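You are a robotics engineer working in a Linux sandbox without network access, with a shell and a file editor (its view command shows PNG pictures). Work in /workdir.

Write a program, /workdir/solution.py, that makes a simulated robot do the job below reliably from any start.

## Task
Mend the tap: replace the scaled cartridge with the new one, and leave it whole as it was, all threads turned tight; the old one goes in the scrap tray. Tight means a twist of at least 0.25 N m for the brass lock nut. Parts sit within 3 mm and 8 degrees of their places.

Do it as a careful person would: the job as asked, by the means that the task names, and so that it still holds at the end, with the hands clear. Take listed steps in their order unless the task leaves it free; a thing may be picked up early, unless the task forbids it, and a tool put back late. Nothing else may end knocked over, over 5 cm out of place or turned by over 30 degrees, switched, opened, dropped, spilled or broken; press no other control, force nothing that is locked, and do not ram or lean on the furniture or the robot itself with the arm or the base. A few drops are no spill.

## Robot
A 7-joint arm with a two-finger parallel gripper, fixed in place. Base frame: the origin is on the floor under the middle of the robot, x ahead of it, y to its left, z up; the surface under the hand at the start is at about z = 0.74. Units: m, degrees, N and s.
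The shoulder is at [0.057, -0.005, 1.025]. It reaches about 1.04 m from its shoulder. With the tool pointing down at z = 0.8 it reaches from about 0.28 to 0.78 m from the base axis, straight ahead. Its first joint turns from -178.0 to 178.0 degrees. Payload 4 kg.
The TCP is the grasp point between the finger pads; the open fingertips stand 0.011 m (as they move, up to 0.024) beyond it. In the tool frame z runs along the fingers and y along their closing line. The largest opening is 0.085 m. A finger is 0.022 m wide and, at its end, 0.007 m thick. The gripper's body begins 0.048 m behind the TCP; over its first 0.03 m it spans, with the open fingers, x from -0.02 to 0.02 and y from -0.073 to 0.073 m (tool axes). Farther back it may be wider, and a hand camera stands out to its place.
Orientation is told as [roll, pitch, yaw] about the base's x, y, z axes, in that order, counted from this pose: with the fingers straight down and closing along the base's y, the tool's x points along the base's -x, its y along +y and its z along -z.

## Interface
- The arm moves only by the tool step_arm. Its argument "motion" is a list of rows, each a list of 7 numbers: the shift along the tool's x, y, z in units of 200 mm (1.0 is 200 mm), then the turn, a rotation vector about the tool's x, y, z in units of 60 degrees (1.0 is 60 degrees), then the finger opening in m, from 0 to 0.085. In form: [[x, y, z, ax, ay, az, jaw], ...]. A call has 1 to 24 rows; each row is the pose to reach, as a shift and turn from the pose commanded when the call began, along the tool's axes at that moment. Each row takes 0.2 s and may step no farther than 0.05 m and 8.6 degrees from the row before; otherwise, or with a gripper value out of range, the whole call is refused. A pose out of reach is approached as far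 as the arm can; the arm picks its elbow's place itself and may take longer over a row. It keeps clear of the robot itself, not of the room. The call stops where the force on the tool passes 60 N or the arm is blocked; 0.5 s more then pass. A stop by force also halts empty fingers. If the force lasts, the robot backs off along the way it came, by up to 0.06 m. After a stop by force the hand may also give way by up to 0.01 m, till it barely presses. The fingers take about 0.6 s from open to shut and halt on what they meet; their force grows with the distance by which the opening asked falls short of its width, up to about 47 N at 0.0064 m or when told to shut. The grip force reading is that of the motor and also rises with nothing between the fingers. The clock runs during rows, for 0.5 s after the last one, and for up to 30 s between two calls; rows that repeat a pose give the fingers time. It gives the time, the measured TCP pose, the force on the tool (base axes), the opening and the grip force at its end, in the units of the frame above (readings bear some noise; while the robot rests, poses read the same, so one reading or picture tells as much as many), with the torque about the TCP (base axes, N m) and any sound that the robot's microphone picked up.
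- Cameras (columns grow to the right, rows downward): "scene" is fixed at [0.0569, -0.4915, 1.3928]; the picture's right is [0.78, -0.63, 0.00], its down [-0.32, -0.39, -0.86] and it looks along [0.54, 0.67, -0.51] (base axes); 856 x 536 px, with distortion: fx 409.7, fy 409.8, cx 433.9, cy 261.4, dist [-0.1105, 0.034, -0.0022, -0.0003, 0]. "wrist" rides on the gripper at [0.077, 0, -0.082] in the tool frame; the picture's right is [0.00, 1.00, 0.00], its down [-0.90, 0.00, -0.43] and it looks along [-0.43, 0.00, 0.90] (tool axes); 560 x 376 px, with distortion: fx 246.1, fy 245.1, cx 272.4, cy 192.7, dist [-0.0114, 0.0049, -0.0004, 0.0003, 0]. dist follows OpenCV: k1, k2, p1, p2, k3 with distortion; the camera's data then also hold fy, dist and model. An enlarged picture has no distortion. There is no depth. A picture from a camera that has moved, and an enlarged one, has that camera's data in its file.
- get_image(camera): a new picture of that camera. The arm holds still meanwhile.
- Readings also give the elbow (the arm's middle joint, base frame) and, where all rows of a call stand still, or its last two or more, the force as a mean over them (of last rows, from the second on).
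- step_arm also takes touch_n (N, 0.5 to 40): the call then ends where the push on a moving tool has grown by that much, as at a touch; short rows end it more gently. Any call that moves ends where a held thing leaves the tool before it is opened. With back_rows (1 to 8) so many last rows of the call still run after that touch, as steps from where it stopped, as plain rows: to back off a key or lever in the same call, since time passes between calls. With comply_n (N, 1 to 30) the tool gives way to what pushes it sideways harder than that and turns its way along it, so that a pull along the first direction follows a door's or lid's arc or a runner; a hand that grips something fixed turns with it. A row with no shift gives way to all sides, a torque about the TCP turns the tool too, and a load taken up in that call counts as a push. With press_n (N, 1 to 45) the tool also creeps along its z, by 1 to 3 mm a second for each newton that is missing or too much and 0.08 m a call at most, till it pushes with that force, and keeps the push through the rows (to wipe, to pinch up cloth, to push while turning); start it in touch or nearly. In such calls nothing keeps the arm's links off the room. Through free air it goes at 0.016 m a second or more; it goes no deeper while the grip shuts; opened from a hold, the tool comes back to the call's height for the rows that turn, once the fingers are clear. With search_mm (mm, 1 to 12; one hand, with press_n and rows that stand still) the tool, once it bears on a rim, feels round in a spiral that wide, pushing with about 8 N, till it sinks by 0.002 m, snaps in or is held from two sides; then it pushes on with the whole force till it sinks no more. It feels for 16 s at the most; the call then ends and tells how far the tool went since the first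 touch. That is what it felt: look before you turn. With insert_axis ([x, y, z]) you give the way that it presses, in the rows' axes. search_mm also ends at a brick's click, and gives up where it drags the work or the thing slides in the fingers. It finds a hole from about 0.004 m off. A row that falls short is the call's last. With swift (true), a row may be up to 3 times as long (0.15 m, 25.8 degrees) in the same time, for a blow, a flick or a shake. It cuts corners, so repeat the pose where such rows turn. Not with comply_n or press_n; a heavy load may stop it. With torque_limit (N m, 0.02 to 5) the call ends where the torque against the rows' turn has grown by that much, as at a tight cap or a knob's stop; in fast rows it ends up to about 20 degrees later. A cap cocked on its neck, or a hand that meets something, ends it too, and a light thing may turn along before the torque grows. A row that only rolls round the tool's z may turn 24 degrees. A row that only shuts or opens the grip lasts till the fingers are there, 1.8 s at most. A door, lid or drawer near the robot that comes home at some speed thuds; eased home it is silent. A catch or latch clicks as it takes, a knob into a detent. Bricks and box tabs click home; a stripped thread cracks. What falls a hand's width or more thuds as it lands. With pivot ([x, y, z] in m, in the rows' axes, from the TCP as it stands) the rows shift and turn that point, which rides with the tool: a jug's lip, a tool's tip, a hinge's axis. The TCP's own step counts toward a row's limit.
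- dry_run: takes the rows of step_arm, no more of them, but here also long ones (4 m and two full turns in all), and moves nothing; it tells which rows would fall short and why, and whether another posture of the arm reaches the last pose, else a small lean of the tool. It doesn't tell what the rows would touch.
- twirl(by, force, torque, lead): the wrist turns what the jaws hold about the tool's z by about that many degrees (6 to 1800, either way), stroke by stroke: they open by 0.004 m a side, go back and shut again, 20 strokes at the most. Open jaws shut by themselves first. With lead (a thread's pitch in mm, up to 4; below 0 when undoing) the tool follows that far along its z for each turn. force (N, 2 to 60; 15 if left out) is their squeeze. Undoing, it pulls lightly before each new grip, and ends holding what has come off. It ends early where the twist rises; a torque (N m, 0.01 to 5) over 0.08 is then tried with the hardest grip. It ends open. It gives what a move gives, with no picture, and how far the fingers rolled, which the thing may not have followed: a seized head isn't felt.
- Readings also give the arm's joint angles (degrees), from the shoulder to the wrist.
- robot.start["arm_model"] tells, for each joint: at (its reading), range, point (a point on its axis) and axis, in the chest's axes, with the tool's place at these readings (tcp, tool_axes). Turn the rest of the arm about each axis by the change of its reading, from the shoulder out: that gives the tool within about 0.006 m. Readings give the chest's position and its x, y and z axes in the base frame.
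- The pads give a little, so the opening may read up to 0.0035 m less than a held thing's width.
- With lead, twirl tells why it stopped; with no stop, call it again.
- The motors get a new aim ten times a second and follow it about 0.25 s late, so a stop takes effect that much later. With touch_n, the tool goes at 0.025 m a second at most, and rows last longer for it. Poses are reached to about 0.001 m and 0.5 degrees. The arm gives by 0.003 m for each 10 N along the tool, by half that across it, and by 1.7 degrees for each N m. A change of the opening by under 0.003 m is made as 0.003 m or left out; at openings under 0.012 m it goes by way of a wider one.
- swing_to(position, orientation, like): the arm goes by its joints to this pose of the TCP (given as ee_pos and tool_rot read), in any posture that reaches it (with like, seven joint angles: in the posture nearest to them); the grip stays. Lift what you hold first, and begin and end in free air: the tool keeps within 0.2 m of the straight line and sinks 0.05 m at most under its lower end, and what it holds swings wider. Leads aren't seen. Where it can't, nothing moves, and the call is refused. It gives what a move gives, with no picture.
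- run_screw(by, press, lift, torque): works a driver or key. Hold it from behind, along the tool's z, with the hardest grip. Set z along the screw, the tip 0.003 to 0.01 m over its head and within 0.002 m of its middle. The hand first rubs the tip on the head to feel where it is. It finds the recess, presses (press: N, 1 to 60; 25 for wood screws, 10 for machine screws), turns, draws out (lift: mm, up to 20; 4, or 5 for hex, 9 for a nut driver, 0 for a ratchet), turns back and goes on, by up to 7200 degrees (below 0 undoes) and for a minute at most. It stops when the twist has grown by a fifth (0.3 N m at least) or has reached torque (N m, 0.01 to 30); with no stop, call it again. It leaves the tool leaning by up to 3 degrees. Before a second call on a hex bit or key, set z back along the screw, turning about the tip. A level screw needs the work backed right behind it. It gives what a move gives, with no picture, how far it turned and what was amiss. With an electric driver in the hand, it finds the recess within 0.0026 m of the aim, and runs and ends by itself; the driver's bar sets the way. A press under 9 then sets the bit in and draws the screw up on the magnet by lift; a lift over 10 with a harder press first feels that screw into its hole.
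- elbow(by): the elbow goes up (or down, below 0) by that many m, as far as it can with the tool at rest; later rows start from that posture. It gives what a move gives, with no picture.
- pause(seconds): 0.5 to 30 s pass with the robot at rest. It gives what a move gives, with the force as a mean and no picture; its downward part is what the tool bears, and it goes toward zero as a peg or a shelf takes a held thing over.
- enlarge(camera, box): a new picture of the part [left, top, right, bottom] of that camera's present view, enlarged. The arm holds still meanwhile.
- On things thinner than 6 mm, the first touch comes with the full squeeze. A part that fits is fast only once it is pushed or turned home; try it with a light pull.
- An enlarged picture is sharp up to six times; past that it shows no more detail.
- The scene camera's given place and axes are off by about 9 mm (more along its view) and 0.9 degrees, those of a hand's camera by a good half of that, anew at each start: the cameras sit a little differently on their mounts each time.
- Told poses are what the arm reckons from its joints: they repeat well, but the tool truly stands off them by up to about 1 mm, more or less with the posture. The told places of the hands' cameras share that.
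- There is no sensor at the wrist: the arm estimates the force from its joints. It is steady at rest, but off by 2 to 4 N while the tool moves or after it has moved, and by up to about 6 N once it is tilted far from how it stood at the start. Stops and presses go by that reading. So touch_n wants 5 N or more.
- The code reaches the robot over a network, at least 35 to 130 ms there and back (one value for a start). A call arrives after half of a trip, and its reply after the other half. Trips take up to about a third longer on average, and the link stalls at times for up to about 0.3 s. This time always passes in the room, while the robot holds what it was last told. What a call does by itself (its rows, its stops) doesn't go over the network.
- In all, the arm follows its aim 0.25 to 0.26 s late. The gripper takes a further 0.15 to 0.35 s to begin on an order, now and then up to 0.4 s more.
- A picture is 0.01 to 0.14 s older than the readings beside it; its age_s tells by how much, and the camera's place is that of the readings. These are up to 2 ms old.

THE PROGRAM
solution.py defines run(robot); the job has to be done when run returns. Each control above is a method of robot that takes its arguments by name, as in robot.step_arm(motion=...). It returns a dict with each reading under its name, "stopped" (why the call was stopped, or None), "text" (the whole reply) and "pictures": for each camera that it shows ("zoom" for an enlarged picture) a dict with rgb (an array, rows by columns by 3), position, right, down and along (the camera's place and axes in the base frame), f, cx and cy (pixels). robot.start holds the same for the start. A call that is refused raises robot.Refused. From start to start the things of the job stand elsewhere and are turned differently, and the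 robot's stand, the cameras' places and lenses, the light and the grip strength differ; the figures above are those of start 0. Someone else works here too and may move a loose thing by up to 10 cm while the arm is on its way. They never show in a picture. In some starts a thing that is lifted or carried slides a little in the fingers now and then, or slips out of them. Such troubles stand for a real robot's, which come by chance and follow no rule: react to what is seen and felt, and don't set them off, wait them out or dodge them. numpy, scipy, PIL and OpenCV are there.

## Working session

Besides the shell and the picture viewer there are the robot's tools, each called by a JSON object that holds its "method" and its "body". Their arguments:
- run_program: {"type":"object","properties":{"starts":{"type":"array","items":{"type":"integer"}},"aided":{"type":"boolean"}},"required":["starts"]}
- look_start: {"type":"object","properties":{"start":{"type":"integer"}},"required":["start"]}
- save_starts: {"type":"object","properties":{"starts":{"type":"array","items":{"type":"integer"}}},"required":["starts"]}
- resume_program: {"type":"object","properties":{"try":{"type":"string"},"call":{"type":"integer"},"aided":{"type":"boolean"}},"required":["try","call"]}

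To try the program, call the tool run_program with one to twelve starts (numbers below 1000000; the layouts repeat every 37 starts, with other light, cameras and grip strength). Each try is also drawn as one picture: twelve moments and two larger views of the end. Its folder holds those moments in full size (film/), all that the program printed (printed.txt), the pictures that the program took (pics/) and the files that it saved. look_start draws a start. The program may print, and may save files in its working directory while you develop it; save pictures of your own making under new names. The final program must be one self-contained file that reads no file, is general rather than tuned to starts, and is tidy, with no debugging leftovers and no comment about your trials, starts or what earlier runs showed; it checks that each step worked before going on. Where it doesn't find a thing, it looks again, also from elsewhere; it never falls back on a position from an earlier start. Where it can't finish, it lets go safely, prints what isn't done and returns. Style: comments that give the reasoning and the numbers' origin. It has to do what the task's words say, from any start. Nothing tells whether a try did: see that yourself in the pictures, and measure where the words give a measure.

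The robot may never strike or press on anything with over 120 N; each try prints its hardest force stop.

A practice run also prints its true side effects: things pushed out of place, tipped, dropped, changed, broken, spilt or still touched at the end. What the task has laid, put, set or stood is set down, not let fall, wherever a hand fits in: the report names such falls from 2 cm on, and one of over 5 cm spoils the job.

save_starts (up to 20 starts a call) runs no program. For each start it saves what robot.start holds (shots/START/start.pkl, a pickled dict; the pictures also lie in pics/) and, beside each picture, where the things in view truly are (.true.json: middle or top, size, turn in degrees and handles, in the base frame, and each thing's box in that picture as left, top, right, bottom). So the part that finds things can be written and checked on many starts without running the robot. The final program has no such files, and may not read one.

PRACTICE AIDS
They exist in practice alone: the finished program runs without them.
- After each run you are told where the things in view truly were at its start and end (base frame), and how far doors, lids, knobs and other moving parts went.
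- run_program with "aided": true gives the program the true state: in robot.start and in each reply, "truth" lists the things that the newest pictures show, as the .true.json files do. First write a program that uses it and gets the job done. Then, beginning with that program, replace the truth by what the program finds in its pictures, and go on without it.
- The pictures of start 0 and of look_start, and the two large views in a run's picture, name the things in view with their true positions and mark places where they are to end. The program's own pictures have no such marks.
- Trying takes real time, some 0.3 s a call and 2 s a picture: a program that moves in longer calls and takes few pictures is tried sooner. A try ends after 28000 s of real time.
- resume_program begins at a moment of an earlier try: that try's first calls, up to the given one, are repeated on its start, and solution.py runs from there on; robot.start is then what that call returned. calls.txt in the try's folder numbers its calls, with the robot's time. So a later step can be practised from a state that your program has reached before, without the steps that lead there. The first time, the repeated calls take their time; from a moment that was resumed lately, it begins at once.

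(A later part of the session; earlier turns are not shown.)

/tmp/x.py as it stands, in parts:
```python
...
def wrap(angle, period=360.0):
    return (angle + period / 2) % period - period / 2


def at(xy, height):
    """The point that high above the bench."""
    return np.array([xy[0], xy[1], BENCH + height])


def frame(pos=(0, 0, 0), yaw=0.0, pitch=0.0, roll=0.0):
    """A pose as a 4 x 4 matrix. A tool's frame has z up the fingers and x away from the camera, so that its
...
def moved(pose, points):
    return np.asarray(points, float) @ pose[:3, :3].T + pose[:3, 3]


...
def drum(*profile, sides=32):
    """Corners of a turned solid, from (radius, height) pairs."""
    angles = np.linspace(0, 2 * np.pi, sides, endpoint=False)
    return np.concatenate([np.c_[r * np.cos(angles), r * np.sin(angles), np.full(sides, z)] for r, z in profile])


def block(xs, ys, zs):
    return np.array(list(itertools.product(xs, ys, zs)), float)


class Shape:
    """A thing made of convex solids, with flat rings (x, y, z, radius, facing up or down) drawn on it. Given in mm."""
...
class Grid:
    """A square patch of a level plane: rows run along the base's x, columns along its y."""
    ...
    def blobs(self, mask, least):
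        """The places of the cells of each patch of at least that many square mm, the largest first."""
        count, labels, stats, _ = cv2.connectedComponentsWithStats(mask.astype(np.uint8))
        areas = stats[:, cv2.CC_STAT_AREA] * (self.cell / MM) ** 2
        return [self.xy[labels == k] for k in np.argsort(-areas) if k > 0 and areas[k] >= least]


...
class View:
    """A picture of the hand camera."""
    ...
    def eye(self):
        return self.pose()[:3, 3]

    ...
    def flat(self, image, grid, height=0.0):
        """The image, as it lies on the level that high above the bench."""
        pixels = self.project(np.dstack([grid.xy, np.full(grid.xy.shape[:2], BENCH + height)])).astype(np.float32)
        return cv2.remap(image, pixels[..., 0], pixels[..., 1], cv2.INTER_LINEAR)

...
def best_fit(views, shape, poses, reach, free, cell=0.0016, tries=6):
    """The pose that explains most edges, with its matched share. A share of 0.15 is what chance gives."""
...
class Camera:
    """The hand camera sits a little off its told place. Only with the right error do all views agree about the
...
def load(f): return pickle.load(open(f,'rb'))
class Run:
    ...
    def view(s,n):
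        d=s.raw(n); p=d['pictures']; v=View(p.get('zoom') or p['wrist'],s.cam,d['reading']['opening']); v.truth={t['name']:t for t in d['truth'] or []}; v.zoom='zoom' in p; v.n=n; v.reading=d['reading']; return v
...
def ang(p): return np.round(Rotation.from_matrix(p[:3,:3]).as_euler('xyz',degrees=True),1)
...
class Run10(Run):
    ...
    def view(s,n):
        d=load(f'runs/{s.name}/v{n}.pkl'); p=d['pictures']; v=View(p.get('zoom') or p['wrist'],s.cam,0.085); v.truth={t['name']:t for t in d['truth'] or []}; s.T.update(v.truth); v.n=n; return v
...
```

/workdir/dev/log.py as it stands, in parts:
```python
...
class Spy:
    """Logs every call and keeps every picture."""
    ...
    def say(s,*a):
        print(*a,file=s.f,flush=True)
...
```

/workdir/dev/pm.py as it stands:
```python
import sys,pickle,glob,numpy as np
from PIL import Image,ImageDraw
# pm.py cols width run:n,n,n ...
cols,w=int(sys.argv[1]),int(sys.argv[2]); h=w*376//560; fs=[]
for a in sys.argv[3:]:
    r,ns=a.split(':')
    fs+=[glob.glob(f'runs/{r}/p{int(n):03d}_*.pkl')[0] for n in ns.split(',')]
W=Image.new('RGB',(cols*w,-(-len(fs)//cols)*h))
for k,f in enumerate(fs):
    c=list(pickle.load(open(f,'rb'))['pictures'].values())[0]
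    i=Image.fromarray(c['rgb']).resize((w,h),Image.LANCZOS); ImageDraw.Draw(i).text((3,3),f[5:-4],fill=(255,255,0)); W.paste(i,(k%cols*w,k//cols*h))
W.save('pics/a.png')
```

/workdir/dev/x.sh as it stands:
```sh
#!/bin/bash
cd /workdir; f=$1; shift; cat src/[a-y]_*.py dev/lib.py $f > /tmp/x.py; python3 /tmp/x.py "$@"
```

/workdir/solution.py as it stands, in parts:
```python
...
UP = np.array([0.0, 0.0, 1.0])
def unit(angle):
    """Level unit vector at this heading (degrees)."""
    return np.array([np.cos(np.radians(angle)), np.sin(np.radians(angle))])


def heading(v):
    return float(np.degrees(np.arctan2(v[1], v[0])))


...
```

View /workdir/pics/a.png

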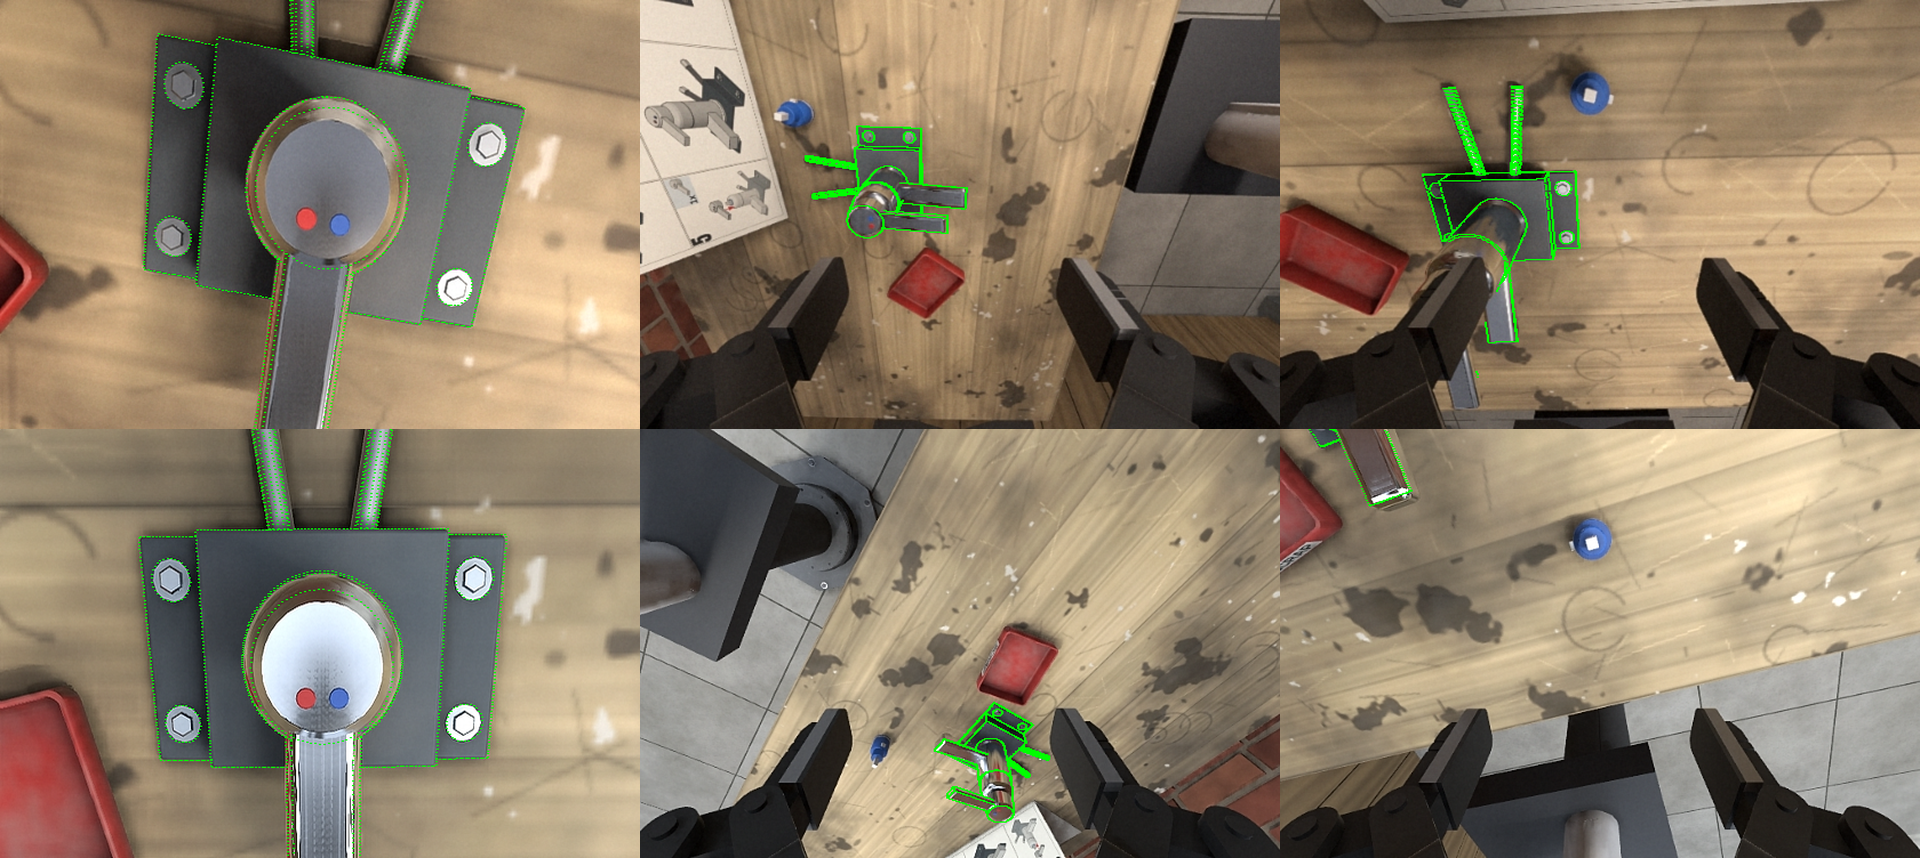

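```bash
cd /workdir; cat > src/b_things.py <<'E'
# ---------------------------------------------------------------------------------------------------- the things
# All sizes are in mm, measured by laying these outlines over enlarged pictures and by feeling with the fingers.

def bar(start, end, width, thick):
    """A bar whose top face runs from start to end, (x, y, z) each, mostly along x."""
    return np.concatenate([block([0], (-width / 2, width / 2), (-thick, 0)) + point for point in (start, end)])


LEVER_SOLIDS = [drum((21, 0), (21, 21.5), (18.3, 26)), bar((12, 0, 21.5), (96, 0, 30.5), 19.5, 8)]
LEVER = Shape(LEVER_SOLIDS, [(8, 4.8, 27.3, 2.6, 1), (8, -4.8, 27.3, 2.6, 1)])
SHROUD = Shape([drum((27.5, 0), (27.5, 18), (26, 23.2), (23, 27.2), (18.5, 30.4), (13.5, 32.3))], [(0, 0, 0, 25.5, -1)])
NUT = Shape([drum((23.2, 0), (23.2, 17.3))], [(0, 0, 17.3, 13, 1), (0, 0, 0, 20, -1)])
CARTRIDGE = Shape([drum((17.3, 0), (17.3, 36)), drum((12, 36), (12, 51)), block((-4.3, 4.3), (-4.3, 4.3), (51, 70.5)),
                   block((16.5, 20.6), (-4, 4), (27, 34))])

# The tap's frame lies on the bench under its axis, with x to the spout: plate, deck, body, spout and two hoses.
TAP_SOLIDS = [block((-50, 50), (-85, 85), (0, 2.5)), block((-50, 50), (-55, 55), (2.5, 26.5)), drum((27.5, 26.5), (27.5, 105)),
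              bar((20, 0, 68), (121, 0, 86), 31, 16), bar((-50, 19.5, 8), (-137, 33, 8), 10, 8), bar((-50, -19.5, 8), (-137, -33, 8), 10, 8)]
BOLTS = [(x, y, 5.5, 9, 1) for x in (-32, 32) for y in (-71, 71)]
TAP = Shape(TAP_SOLIDS, BOLTS)
WHOLE_TAP = Shape(TAP_SOLIDS + [drum((27.5, 105), (27.5, 123), (21, 137))] + [s + [0, 0, 141] for s in LEVER_SOLIDS], BOLTS)

PADS = Shape([block((-11, 11), (side * 42.5, side * 49.5), (-10.7, 26.8)) for side in (1, -1)])


E
cat > src/f_colour.py <<'E'
# ---------------------------------------------------------------------------------------------------- colours

def tints(rgb):
    """log(R / G), log(B / G) and log(G). Shade changes only the last, a colour cast only shifts the first two."""
    red, green, blue = np.log(cv2.GaussianBlur(rgb.astype(np.float32), (0, 0), 1.0) + 6).transpose(2, 0, 1)
    return np.dstack([red - green, blue - green, green])


class Colours:
    """Tells colours by how they differ from the bench's wood, which lies under the hand at the start."""

    def __init__(self, view):
        grid = Grid(view.tool[:3, 3], 0.07, 0.003)
        self.wood = np.median(view.flat(tints(view.rgb), grid)[view.flat(view.clear(), grid) > 0], axis=0)

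    def masks(self, view):
        red, blue, light = (tints(view.rgb) - self.wood).transpose(2, 0, 1)
        clear = view.clear() > 0
        wood = (np.abs(red) < 0.13) & (np.abs(blue) < 0.17) & clear
        light = light - (np.median(light[wood]) if wood.any() else 0.0)
        found = {"wood": wood, "red": red > 0.55, "blue": (red < -0.5) & (blue > 0.6), "brass": blue < -0.35,
                 "dark": (red < -0.13) & (blue > 0.24) & (light < -0.3), "paper": (blue > 0.15) & (red < 0) & (light > -0.1)}
        return {name: (mask & clear).astype(np.uint8) for name, mask in found.items()}

    def patches(self, view, colour, least, height):
        """Patches of a colour that have the bench's wood round them, unlike bricks, floor and the leaflet's drawings."""
        masks, grid = self.masks(view), Grid(view.eye(), 0.7, 0.002)
        wood, seen = view.flat(masks["wood"], grid, height), view.flat(view.clear(), grid, height)
        mask = cv2.morphologyEx(view.flat(masks[colour], grid, height), cv2.MORPH_CLOSE, np.ones((5, 5), np.uint8))
        found = []
        for cells in grid.blobs(mask, least):
            inside = np.zeros_like(mask)
            cv2.fillConvexPoly(inside, cv2.convexHull(np.rint((cells - grid.corner) / grid.cell).astype(np.int32)[:, ::-1]), 1)
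            around = (cv2.dilate(inside, np.ones((31, 31), np.uint8)) > inside) & (seen > 0)
            if np.ptp(cells, axis=0).max() < 0.3 and wood[around].sum() > 0.4 * around.sum():
                found.append(cells)
        return found


E
cat > /tmp/s.py <<'E'
import json
t0=time.time()
for s in range(37):
    st=load(f'shots/{s}/start.pkl'); T={}
    for f in glob.glob(f'shots/{s}/pics/*.true.json'):
        for t in json.load(open(f))['things']: T[t['name']]=t
    cam=Camera(st); v=View(st['pictures']['wrist'],cam,0.085); C=Colours(v)
    tap=np.array(T['chrome dome shroud']['centre'][:2]); fr=T['chrome mixer lever']['yaw']-90 if 'chrome mixer lever' in T else 180
    o=[]
    for c in C.patches(v,'dark',2500,0.02)[:3]:
        p,sh=best_fit([v],WHOLE_TAP,[frame(at(c.mean(0),0),y) for y in range(0,360,10)],0.07,[0,1,5],0.004,3)
        o.append(f"{np.linalg.norm(p[:2,3]-tap)*1000:.0f}mm/{wrap(ang(p)[2]-fr):.0f}/{sh:.2f}" if p is not None else 'none')
    tr=T.get('scrap tray'); tr=np.array(tr.get('top',tr.get('centre'))[:2]) if tr else np.zeros(2)
    nw=np.array(T['new cartridge']['centre'][:2]) if 'new cartridge' in T else np.zeros(2)
    print(s,np.round(C.wood,2),o,'tray',[(int(np.linalg.norm(c.mean(0)-tr)*1000),len(c)*4) for c in C.patches(v,'red',2000,0.02)],'blue',[(int(np.linalg.norm(c.mean(0)-nw)*1000),len(c)*4) for c in C.patches(v,'blue',250,0.03)])
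print(time.time()-t0)
E
dev/x.sh /tmp/s.py
```

```text
0 [ 0.09 -0.24  5.02] [] tray [] blue []
1 [ 0.1  -0.17  5.19] ['787mm/-1/0.37'] tray [(14, 10376)] blue [(13, 668)]
2 [ 0.12 -0.25  5.21] ['8mm/-0/0.31', '737mm/-90/0.25'] tray [(15, 11544)] blue [(7, 364)]
3 [ 0.13 -0.25  5.03] ['7mm/0/0.32'] tray [(5, 10768)] blue []
4 [ 0.17 -0.26  5.14] ['17mm/0/0.33'] tray [(21, 12372)] blue [(18, 1028)]
5 [ 0.13 -0.22  4.91] ['6mm/-0/0.37'] tray [] blue [(4, 664)]
6 [ 0.13 -0.26  4.82] ['5mm/-0/0.35'] tray [(5, 10268)] blue []
7 [ 0.13 -0.23  5.03] ['3mm/-0/0.33'] tray [] blue [(11, 992)]
8 [ 0.08 -0.23  4.86] ['7mm/-1/0.31', '7mm/-1/0.31'] tray [(23, 7612)] blue [(19, 440)]
9 [ 0.14 -0.26  4.79] ['5mm/0/0.36'] tray [(7, 11852)] blue [(4, 648)]
10 [ 0.16 -0.27  4.88] ['2mm/-0/0.33'] tray [(2, 12720)] blue [(8, 640)]
11 [-0.07 -0.14  5.03] ['7mm/-0/0.35', '8mm/-0/0.36'] tray [] blue [(18, 960)]
12 [ 0.12 -0.21  4.83] [] tray [(16, 7708)] blue []
13 [ 0.1  -0.19  5.36] ['860mm/0/0.32', '2mm/0/0.33'] tray [(47, 3212)] blue [(12, 428)]
14 [ 0.11 -0.25  5.24] ['13mm/0/0.33'] tray [(8, 12616)] blue []
15 [ 0.12 -0.24  4.85] ['10mm/-1/0.30', '9mm/-1/0.30'] tray [(18, 10812)] blue []
16 [ 0.12 -0.26  4.94] ['5mm/-1/0.39', '5mm/-1/0.39'] tray [] blue [(1, 488)]
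17 [ 0.13 -0.24  4.91] ['4mm/-0/0.35'] tray [(11, 9952)] blue [(6, 924)]
18 [ 0.11 -0.26  4.89] ['18mm/-0/0.38', '18mm/-0/0.38'] tray [] blue []
19 [ 0.12 -0.22  4.78] [] tray [(11, 12164)] blue []
20 [ 0.14 -0.2   5.05] ['6mm/0/0.31', '6mm/0/0.31'] tray [] blue [(12, 612)]
21 [ 0.12 -0.25  4.94] ['466mm/-180/0.12', '2mm/1/0.35'] tray [(8, 8016)] blue [(12, 472)]
22 [ 0.03 -0.18  4.94] ['4mm/-0/0.34'] tray [(45, 3076)] blue [(5, 1084)]
23 [ 0.13 -0.22  4.74] ['7mm/0/0.35'] tray [(44, 3196)] blue [(10, 588)]
24 [ 0.15 -0.26  4.79] ['2mm/-1/0.33', '2mm/-1/0.32'] tray [(43, 4584)] blue []
25 [ 0.09 -0.22  5.  ] ['2mm/-0/0.30'] tray [(6, 11512)] blue [(8, 620)]
26 [ 0.13 -0.19  4.46] ['5mm/-1/0.33'] tray [(12, 10092)] blue []
27 [ 0.15 -0.3   4.85] ['4mm/-0/0.36'] tray [] blue []
28 [ 0.08 -0.18  4.9 ] ['807mm/88/0.19', '6mm/-0/0.37'] tray [] blue []
29 [ 0.09 -0.18  4.93] ['3mm/0/0.34', '3mm/0/0.34'] tray [(28, 7304)] blue []
30 [ 0.08 -0.17  5.03] ['11mm/-0/0.34', '12mm/-0/0.34'] tray [(3, 11408)] blue [(20, 424)]
31 [ 0.12 -0.2   4.65] ['11mm/-0/0.36', '11mm/-0/0.36'] tray [(45, 3172)] blue [(16, 496)]
32 [ 0.02 -0.05  4.8 ] [] tray [(2, 13696), (493, 3052)] blue []
33 [ 0.11 -0.26  5.03] ['13mm/2/0.30'] tray [(21, 11332)] blue [(15, 748)]
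34 [ 0.12 -0.22  4.87] ['5mm/-0/0.35', '5mm/-0/0.35'] tray [] blue [(2, 400)]
35 [ 0.07 -0.17  5.17] ['5mm/-0/0.31', '851mm/-0/0.36'] tray [] blue [(4, 952)]
36 [ 0.11 -0.2   5.11] ['9mm/-0/0.35'] tray [(8, 10584)] blue []
58.86638879776001
```

```bash
cd /workdir; cat > src/g_arm.py <<'E'
# ---------------------------------------------------------------------------------------------------- the arm

class Setback(Exception):
    """A step went wrong in a way that another attempt may mend."""


class Arm:
    """Collects rows with to() and wait(), and sends them with run(). Its yaw is never wrapped: the twist, which is
    the yaw less the hand's bearing from the base, has to stay between 0 and 360, where the last joint ends."""

    FLIP = np.diag([-1.0, 1.0, -1.0])

    def __init__(self, robot):
        self.robot, self.reading, self.queue = robot, robot.start, []
        model = robot.start["arm_model"]
        self.shoulder = np.array([*model["point"][0][:2], model["point"][1][2]]) + robot.start["chest position"]
        self.jaw = min(0.085, self.reading["opening"])
        self.angles = np.array([self.bearing(self.here()) + self.reading["joint angles"][6] + 180.0, 0.0, 0.0])
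        self.sync()

    def bearing(self, xy):
        return heading(np.asarray(xy)[:2] - self.shoulder[:2])

    def twist(self, tool):
        return (heading(tool[:, 0]) - self.bearing(tool[:3, 3])) % 360.0

    def stretch(self, tool):
        """From the shoulder to the wrist, which lies 0.31 m behind the TCP. The straight arm spans 0.735 m."""
        return np.linalg.norm(moved(tool, 0.31 * UP) - self.shoulder)

    def here(self):
        return np.array(self.reading["ee_pos"], float)

    def force(self):
        return np.array(self.reading.get("mean force", self.reading["ft_force"]), float)

    def pose(self):
        return frame(self.pos, *self.angles)

    def sync(self):
        """After a stop, the robot's commanded pose is the measured one."""
        roll, pitch, yaw = self.reading["tool_rot"]
        self.pos, self.angles = self.here(), np.array([self.angles[0] + wrap(yaw - self.angles[0]), pitch, roll])
        self.sent = self.pose()

    def to(self, goal=None, yaw=None, jaw=None, step=0.045, turn=8.0):
        """A straight move to a point or a pose, by at most this step and turn a row."""
        start = np.r_[self.pos, self.angles]
        if np.shape(goal) == (4, 4):
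            roll, pitch, _ = Rotation.from_matrix(goal[:3, :3]).as_euler("xyz", degrees=True)
            self.pos, self.angles = goal[:3, 3].copy(), np.array([self.bearing(goal[:3, 3]) + self.twist(goal), pitch, roll])
        elif goal is not None:
            self.pos = np.array(goal, float)
        if yaw is not None:
            self.angles = np.r_[yaw, self.angles[1:]]
        self.jaw = self.jaw if jaw is None else min(jaw, 0.085)
        change = np.r_[self.pos, self.angles] - start
        count = max(1, int(np.ceil(max(np.linalg.norm(change[:3]) / step, np.abs(change[3:]).sum() / turn))))
        self.queue += [(start + change * i / count, self.jaw) for i in range(1, count + 1)]
        return self

    def wait(self, rows):
        self.queue += [(np.r_[self.pos, self.angles], self.jaw)] * rows
        return self

    def rows(self, queue):
        """The rows as step_arm takes them, and whether one of them is so long that it needs 'swift'."""
        rows, spin, swift, last = [], np.zeros(3), False, self.sent
        axes = self.sent[:3, :3] @ self.FLIP
        for state, jaw in queue:
            pose = frame(state[:3], *state[3:])
            vector = Rotation.from_matrix(axes.T @ pose[:3, :3] @ self.FLIP).as_rotvec(degrees=True)
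            spin = vector * (1.0 - 360.0 / np.linalg.norm(vector)) if np.linalg.norm(vector - spin) > 180.0 else vector
            step = np.linalg.inv(last) @ pose
            swift |= np.linalg.norm(step[:3, 3]) > 0.0495 or np.degrees(Rotation.from_matrix(step[:3, :3]).magnitude()) > 8.55
            rows.append(np.r_[axes.T @ (state[:3] - self.sent[:3, 3]) / 0.2, spin / 60.0, jaw].tolist())
            last = pose
        return rows, bool(swift), last

    def run(self, **options):
        """Sends the rows, 24 to a call, and tells why the arm stopped, if it did."""
        queue, self.queue = self.queue, []
        for first in range(0, len(queue), 24):
            rows, swift, self.sent = self.rows(queue[first:first + 24])
            self.reading = self.robot.step_arm(motion=rows, **options, **({"swift": True} if swift else {}))
            if self.reading["stopped"]:
                self.angles = queue[first][0][3:] + self.turned(queue[first][0])
                self.sync()
                return self.reading["stopped"]
        return None


E
python3 - <<'E'
s=open('/workdir/src/g_arm.py').read()
s=s.replace('''                self.angles = queue[first][0][3:] + self.turned(queue[first][0])
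''','')
s=s.replace('''        roll, pitch, yaw = self.reading["tool_rot"]
        self.pos, self.angles = self.here(), np.array([self.angles[0] + wrap(yaw - self.angles[0]), pitch, roll])
        self.sent = self.pose()
''','''        roll, pitch, yaw = self.reading["tool_rot"]
        # The last joint reads about the twist less 180, which tells on which side of its dead zone the hand is.
        about = self.bearing(self.here()) + self.reading["joint angles"][6] + 180.0
        self.pos, self.angles = self.here(), np.array([about + wrap(yaw - about), pitch, roll])
        self.sent = self.pose()
''').replace('''        self.angles = np.array([self.bearing(self.here()) + self.reading["joint angles"][6] + 180.0, 0.0, 0.0])
''','')
open('/workdir/src/g_arm.py','w').write(s)
s=open('/workdir/src/f_colour.py').read()
s=s.replace('''        grid = Grid(view.tool[:3, 3], 0.07, 0.003)
        self.wood = np.median(view.flat(tints(view.rgb), grid)[view.flat(view.clear(), grid) > 0], axis=0)
''','''        grid = Grid(view.tool[:3, 3], 0.25, 0.004)
        near = view.flat(tints(view.rgb), grid)[view.flat(view.clear(), grid) > 0]
        # Floor, robot and paper are greyer than the wood, stains and shadows darker.
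        near = near[near[:, 1] <= np.median(near[:, 1])]
        self.wood = np.median(near[near[:, 2] >= np.median(near[:, 2])], axis=0)
''')
open('/workdir/src/f_colour.py','w').write(s)
E
cat > dev/survey2.py <<'E'
def run(robot):
    robot=Spy(robot); arm=Arm(robot); cam=Camera(robot.start)
    def look(): return View(robot.get_image(camera='wrist')['pictures']['wrist'],cam,arm.reading['opening'])
    def station(b,r,h,tw=180,pitch=0):
        arm.to(frame(at(arm.shoulder[:2]+r*unit(b),h),b+tw,pitch),step=0.07,turn=18).wait(2).run(); return look()
    b0=arm.bearing(arm.pos); tw=arm.angles[0]-b0
    station(b0,0.47,0.38,90 if tw<180 else 270)
    t=[t for n,t in robot.truth.items() if 'shroud' in n]
    if not t: station(b0,0.47,0.40); t=[t for n,t in robot.truth.items() if 'shroud' in n]
    tap=np.array(t[0]['centre'][:2]); b=arm.bearing(tap); s=np.sign(wrap(b0-b))
    station(b+22*s,0.5,0.4,180,18); station(b,0.45,0.4); station(b-22*s,0.5,0.4,180,18)
    arm.to(frame(at(tap-0.07*unit(b),0.27),b+180),step=0.07,turn=18).wait(2).run(); look()
    robot.r.enlarge(camera='wrist',box=[180,20,380,154])
    robot.enlarge(camera='wrist',box=[160,10,400,171])
    for pose in (frame(at(tap-0.2*unit(b),0.03),b+180,60),frame(at(tap-0.25*unit(b),0.03),b+180,-45),frame(at(tap+0.3*unit(b),0.03),b+180,0)):
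        rows=arm.rows([(np.r_[pose[:3,3],b+180,ang_(pose),0],0.085)])[0]
        r=robot.r.dry_run(motion=rows); robot.say({k:v for k,v in r.items()})
def ang_(p): return Rotation.from_matrix(p[:3,:3]).as_euler('xyz',degrees=True)[1]
E
cat > dev/mk.sh <<'E'
#!/bin/bash
cd /workdir; cat src/[a-y]_*.py dev/log.py "$@" > solution.py; python3 -m py_compile solution.py && python3 -m pyflakes solution.py 2>/dev/null; wc -l solution.py
E
chmod +x dev/mk.sh; dev/mk.sh dev/survey2.py
```

```text
581 solution.py
```

{"method": "run_program", "body": {"starts": [0,4,11,18,20,21,23,24,27,28,32,33], "aided": true}}

```text
start 0: the program ran to its end; ended at 10 s after 15 calls; force stops 0; side effects: none; picture: runs/013_start0/film.png
truly, at the start (base frame, m): new cartridge middle [0.712, -0.084, 0.775], turned 90.0 degrees; chrome dome shroud middle [0.65, 0.05, 0.861], turned -90.0 degrees; chrome mixer lever middle [0.613, 0.05, 0.897], turned -90.0 degrees; scrap tray top [0.655, 0.228, 0.744], turned -104.0 degrees
truly, at the end (base frame, m): new cartridge middle [0.712, -0.084, 0.775], turned 90.0 degrees; chrome dome shroud middle [0.65, 0.05, 0.861], turned -90.0 degrees; chrome mixer lever middle [0.613, 0.05, 0.897], turned -90.0 degrees; scrap tray top [0.655, 0.228, 0.744], turned -104.0 degrees; scrap tray middle [0.655, 0.228, 0.755], turned -104.0 degrees

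start 4: the program ran to its end; ended at 10 s after 15 calls; force stops 0; side effects: none; picture: runs/013_start4/film.png
truly, at the start (base frame, m): new cartridge middle [0.045, -0.679, 0.775], turned -105.0 degrees; chrome dome shroud middle [0.15, -0.55, 0.861], turned 180.0 degrees; chrome mixer lever middle [0.15, -0.513, 0.897], turned 180.0 degrees; scrap tray top [0.36, -0.493, 0.744], turned 143.0 degrees
truly, at the end (base frame, m): new cartridge middle [0.045, -0.679, 0.775], turned -105.0 degrees; chrome dome shroud middle [0.15, -0.55, 0.861], turned 180.0 degrees; chrome mixer lever middle [0.15, -0.513, 0.897], turned 180.0 degrees; scrap tray top [0.36, -0.493, 0.744], turned 143.0 degrees; scrap tray middle [0.36, -0.493, 0.755], turned 143.0 degrees; mixer tap leaflet middle [0.018, -0.841, 0.873], turned -179.0 degrees

start 11: the program ran to its end; ended at 11 s after 15 calls; force stops 0; side effects: none; picture: runs/013_start11/film.png
truly, at the start (base frame, m): new cartridge middle [0.761, 0.028, 0.775], turned 131.0 degrees; chrome dome shroud middle [0.7, 0.15, 0.861], turned -90.0 degrees; chrome mixer lever middle [0.663, 0.15, 0.897], turned -90.0 degrees; scrap tray top [0.623, 0.39, 0.744], turned -121.0 degrees
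truly, at the end (base frame, m): new cartridge middle [0.761, 0.028, 0.775], turned 131.0 degrees; chrome dome shroud middle [0.7, 0.15, 0.861], turned -90.0 degrees; chrome mixer lever middle [0.663, 0.15, 0.897], turned -90.0 degrees; scrap tray top [0.623, 0.39, 0.744], turned -121.0 degrees; scrap tray middle [0.623, 0.39, 0.755], turned -121.0 degrees; mixer tap leaflet middle [0.978, -0.011, 0.873], turned -80.0 degrees

start 18: the program ran to its end; ended at 11 s after 15 calls; force stops 0; side effects: none; picture: runs/013_start18/film.png
truly, at the start (base frame, m): new cartridge middle [0.395, -0.228, 0.775], turned 49.0 degrees; chrome dome shroud middle [0.6, -0.05, 0.861], turned -90.0 degrees; chrome mixer lever middle [0.563, -0.05, 0.897], turned -90.0 degrees; scrap tray top [0.658, 0.19, 0.744], turned -88.0 degrees
truly, at the end (base frame, m): new cartridge middle [0.395, -0.228, 0.775], turned 49.0 degrees; chrome dome shroud middle [0.6, -0.05, 0.861], turned -90.0 degrees; chrome mixer lever middle [0.563, -0.05, 0.897], turned -90.0 degrees; scrap tray top [0.658, 0.19, 0.744], turned -88.0 degrees; scrap tray middle [0.658, 0.19, 0.755], turned -88.0 degrees; mixer tap leaflet middle [0.839, -0.289, 0.873], turned -94.0 degrees

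start 20: the program ran to its end; ended at 12 s after 15 calls; force stops 0; side effects: none; picture: runs/013_start20/film.png
truly, at the start (base frame, m): new cartridge middle [0.773, 0.019, 0.775], turned -106.0 degrees; chrome dome shroud middle [0.65, 0.1, 0.861], turned -90.0 degrees; chrome mixer lever middle [0.613, 0.1, 0.897], turned -90.0 degrees; scrap tray top [0.752, 0.268, 0.744], turned -63.0 degrees
truly, at the end (base frame, m): new cartridge middle [0.773, 0.019, 0.775], turned -106.0 degrees; chrome dome shroud middle [0.65, 0.1, 0.861], turned -90.0 degrees; chrome mixer lever middle [0.613, 0.1, 0.897], turned -90.0 degrees; scrap tray middle [0.752, 0.268, 0.755], turned -63.0 degrees; mixer tap leaflet middle [0.968, -0.011, 0.873], turned -97.0 degrees

start 21: the program ran to its end; ended at 9 s after 15 calls; force stops 0; side effects: none; picture: runs/013_start21/film.png
truly, at the start (base frame, m): new cartridge middle [0.092, -0.341, 0.775], turned -170.0 degrees; chrome dome shroud middle [0.05, -0.55, 0.861], turned 180.0 degrees; chrome mixer lever middle [0.05, -0.513, 0.897], turned 180.0 degrees; scrap tray top [0.316, -0.521, 0.744], turned 175.0 degrees
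truly, at the end (base frame, m): new cartridge middle [0.092, -0.341, 0.775], turned -170.0 degrees; chrome dome shroud middle [0.05, -0.55, 0.861], turned 180.0 degrees; chrome mixer lever middle [0.05, -0.513, 0.897], turned 180.0 degrees; scrap tray top [0.316, -0.521, 0.744], turned 175.0 degrees; scrap tray middle [0.316, -0.521, 0.755], turned 175.0 degrees

start 23: the program ran to its end; ended at 10 s after 15 calls; force stops 0; side effects: none; picture: runs/013_start23/film.png
truly, at the start (base frame, m): new cartridge middle [0.545, -0.459, 0.775], turned -85.0 degrees; chrome dome shroud middle [0.6, -0.2, 0.861], turned -90.0 degrees; chrome mixer lever middle [0.563, -0.2, 0.897], turned -90.0 degrees; scrap tray top [0.635, 0.032, 0.744], turned -108.0 degrees
truly, at the end (base frame, m): new cartridge middle [0.545, -0.459, 0.775], turned -85.0 degrees; chrome dome shroud middle [0.6, -0.2, 0.861], turned -90.0 degrees; chrome mixer lever middle [0.563, -0.2, 0.897], turned -90.0 degrees; scrap tray top [0.635, 0.032, 0.744], turned -108.0 degrees; scrap tray middle [0.635, 0.032, 0.755], turned -108.0 degrees; mixer tap leaflet middle [0.879, -0.361, 0.873], turned -83.0 degrees

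start 24: the program ran to its end; ended at 12 s after 15 calls; force stops 0; side effects: none; picture: runs/013_start24/film.png
truly, at the start (base frame, m): new cartridge middle [0.686, -0.151, 0.775], turned 10.0 degrees; chrome dome shroud middle [0.75, 0.0, 0.861], turned -90.0 degrees; chrome mixer lever middle [0.713, 0.0, 0.897], turned -90.0 degrees; scrap tray top [0.707, 0.262, 0.744], turned -103.0 degrees
truly, at the end (base frame, m): new cartridge middle [0.686, -0.151, 0.775], turned 10.0 degrees; chrome dome shroud middle [0.75, 0.0, 0.861], turned -90.0 degrees; chrome mixer lever middle [0.713, 0.0, 0.897], turned -90.0 degrees; scrap tray top [0.707, 0.262, 0.744], turned -103.0 degrees; scrap tray middle [0.707, 0.262, 0.755], turned -103.0 degrees; mixer tap leaflet middle [1.021, -0.167, 0.873], turned -88.0 degrees

start 27: the program ran to its end; ended at 10 s after 15 calls; force stops 0; side effects: none; picture: runs/013_start27/film.png
truly, at the start (base frame, m): new cartridge middle [0.622, -0.325, 0.775], turned 107.0 degrees; chrome dome shroud middle [0.6, -0.05, 0.861], turned -90.0 degrees; chrome mixer lever middle [0.563, -0.05, 0.897], turned -90.0 degrees; scrap tray top [0.632, 0.202, 0.744], turned -79.0 degrees
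truly, at the end (base frame, m): new cartridge middle [0.622, -0.325, 0.775], turned 107.0 degrees; chrome dome shroud middle [0.6, -0.05, 0.861], turned -90.0 degrees; chrome mixer lever middle [0.563, -0.05, 0.897], turned -90.0 degrees; scrap tray top [0.632, 0.202, 0.744], turned -79.0 degrees; scrap tray middle [0.632, 0.202, 0.755], turned -79.0 degrees; mixer tap leaflet middle [0.854, -0.277, 0.873], turned -91.0 degrees

start 28: the program ran to its end; ended at 10 s after 15 calls; force stops 0; side effects: none; picture: runs/013_start28/film.png
truly, at the start (base frame, m): new cartridge middle [0.503, -0.059, 0.775], turned 149.0 degrees; chrome dome shroud middle [0.65, -0.05, 0.861], turned -90.0 degrees; chrome mixer lever middle [0.613, -0.05, 0.897], turned -90.0 degrees; scrap tray top [0.623, 0.148, 0.744], turned -52.0 degrees
truly, at the end (base frame, m): new cartridge middle [0.503, -0.059, 0.775], turned 149.0 degrees; chrome dome shroud middle [0.65, -0.05, 0.861], turned -90.0 degrees; chrome mixer lever middle [0.613, -0.05, 0.897], turned -90.0 degrees; scrap tray top [0.623, 0.148, 0.744], turned -52.0 degrees; scrap tray middle [0.623, 0.148, 0.755], turned -52.0 degrees; mixer tap leaflet middle [0.891, -0.315, 0.873], turned -74.0 degrees

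start 32: the program ran to its end; ended at 10 s after 15 calls; force stops 0; side effects: none; picture: runs/013_start32/film.png
truly, at the start (base frame, m): new cartridge middle [0.511, -0.127, 0.775], turned 180.0 degrees; chrome dome shroud middle [0.7, 0.0, 0.861], turned -90.0 degrees; chrome mixer lever middle [0.663, 0.0, 0.897], turned -90.0 degrees; scrap tray top [0.624, 0.177, 0.744], turned -78.0 degrees
truly, at the end (base frame, m): new cartridge middle [0.511, -0.127, 0.775], turned 180.0 degrees; chrome dome shroud middle [0.7, 0.0, 0.861], turned -90.0 degrees; chrome mixer lever middle [0.663, 0.0, 0.897], turned -90.0 degrees; scrap tray top [0.624, 0.177, 0.744], turned -78.0 degrees; scrap tray middle [0.624, 0.177, 0.755], turned -78.0 degrees

start 33: the program ran to its end; ended at 11 s after 15 calls; force stops 0; side effects: none; picture: runs/013_start33/film.png
truly, at the start (base frame, m): new cartridge middle [0.577, 0.032, 0.775], turned 36.0 degrees; chrome dome shroud middle [0.65, 0.15, 0.861], turned -90.0 degrees; chrome mixer lever middle [0.613, 0.15, 0.897], turned -90.0 degrees; scrap tray top [0.605, 0.327, 0.744], turned -116.0 degrees
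truly, at the end (base frame, m): new cartridge middle [0.577, 0.032, 0.775], turned 36.0 degrees; chrome dome shroud middle [0.65, 0.15, 0.861], turned -90.0 degrees; chrome mixer lever middle [0.613, 0.15, 0.897], turned -90.0 degrees; scrap tray top [0.605, 0.327, 0.744], turned -116.0 degrees; scrap tray middle [0.605, 0.327, 0.755], turned -116.0 degrees
```

```bash
cd /workdir; tail -3 runs/013_start0/log.txt | cut -c1-900; ls runs/013_start0/*.pkl | xargs -n1 basename | tr '\n' ' '; python3 dev/pm.py 5 400 013_start11:2,4,6,8,10 013_start20:2,4,6,8,10 013_start23:2,4,6,8,10 013_start28:2,4,6,8,10 013_start21:2,4,6,8,10 && echo ok
```

```text
{'stopped': None, 'text': 'would fall short: row 1 (row 1: joint 4 at its end (1 is at the shoulder); short by 0.086 m and 19.0 degrees; no clear posture reaches the last pose from here; it does with the tool turned by [15.0, 1.0, 26.0] degrees about the base axes)', 'would fall short': 'row 1 (row 1: joint 4 at its end (1 is at the shoulder); short by 0.086 m and 19.0 degrees; no clear posture reaches the last pose from here; it does with the tool turned by [15.0, 1.0, 26.0] degrees about the base axes)', 'truth': [{'name': 'new cartridge', 'centre': [0.712, -0.084, 0.775], 'size': [0.035, 0.038, 0.071], 'yaw': 90.0, 'tilt': 0, 'foot_top_z': [0.74, 0.811]}, {'name': 'chrome dome shroud', 'centre': [0.65, 0.05, 0.861], 'size': [0.055, 0.055, 0.032], 'yaw': -90.0, 'tilt': 0, 'foot_top_z': [0.845, 0.878]}, {'name': 'chrome mixer lever', 'centre': [0.613, 0.05, 0.897], 'size': [0.042, 0.117
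{'stopped': None, 'text': 'every row is in reach', 'every row is in reach': '', 'truth': [{'name': 'new cartridge', 'centre': [0.712, -0.084, 0.775], 'size': [0.035, 0.038, 0.071], 'yaw': 90.0, 'tilt': 0, 'foot_top_z': [0.74, 0.811]}, {'name': 'chrome dome shroud', 'centre': [0.65, 0.05, 0.861], 'size': [0.055, 0.055, 0.032], 'yaw': -90.0, 'tilt': 0, 'foot_top_z': [0.845, 0.878]}, {'name': 'chrome mixer lever', 'centre': [0.613, 0.05, 0.897], 'size': [0.042, 0.117, 0.031], 'yaw': -90.0, 'tilt': 0, 'foot_top_z': [0.881, 0.913]}, {'name': 'scrap tray', 'top': [0.655, 0.228, 0.744], 'size': [0.124, 0.094], 'yaw': -104.0}, {'name': 'scrap tray', 'centre': [0.655, 0.228, 0.755], 'size': [0.13, 0.1, 0.03], 'yaw': -104.0, 'tilt': 0, 'foot_top_z': [0.74, 0.77]}], 'pictures': {}}
{'stopped': None, 'text': 'would fall short: row 1 (row 1: joint 4 at its end (1 is at the shoulder); short by 0.209 m and 0.0 degrees; no clear posture reaches the last pose from here)', 'would fall short': 'row 1 (row 1: joint 4 at its end (1 is at the shoulder); short by 0.209 m and 0.0 degrees; no clear posture reaches the last pose from here)', 'truth': [{'name': 'new cartridge', 'centre': [0.712, -0.084, 0.775], 'size': [0.035, 0.038, 0.071], 'yaw': 90.0, 'tilt': 0, 'foot_top_z': [0.74, 0.811]}, {'name': 'chrome dome shroud', 'centre': [0.65, 0.05, 0.861], 'size': [0.055, 0.055, 0.032], 'yaw': -90.0, 'tilt': 0, 'foot_top_z': [0.845, 0.878]}, {'name': 'chrome mixer lever', 'centre': [0.613, 0.05, 0.897], 'size': [0.042, 0.117, 0.031], 'yaw': -90.0, 'tilt': 0, 'foot_top_z': [0.881, 0.913]}, {'name': 'scrap tray', 'top': [0.655, 0.228, 0.744], 'size': [0.124, 0.094], 'yaw': -104.0}, {
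p000_start.pkl p002__run_code_station.pkl p004__run_code_station.pkl p006__run_code_station.pkl p008__run_code_station.pkl p010__run_module_as_main__run_code.pkl p011__run_module_as_main__run_code.pkl ok
```

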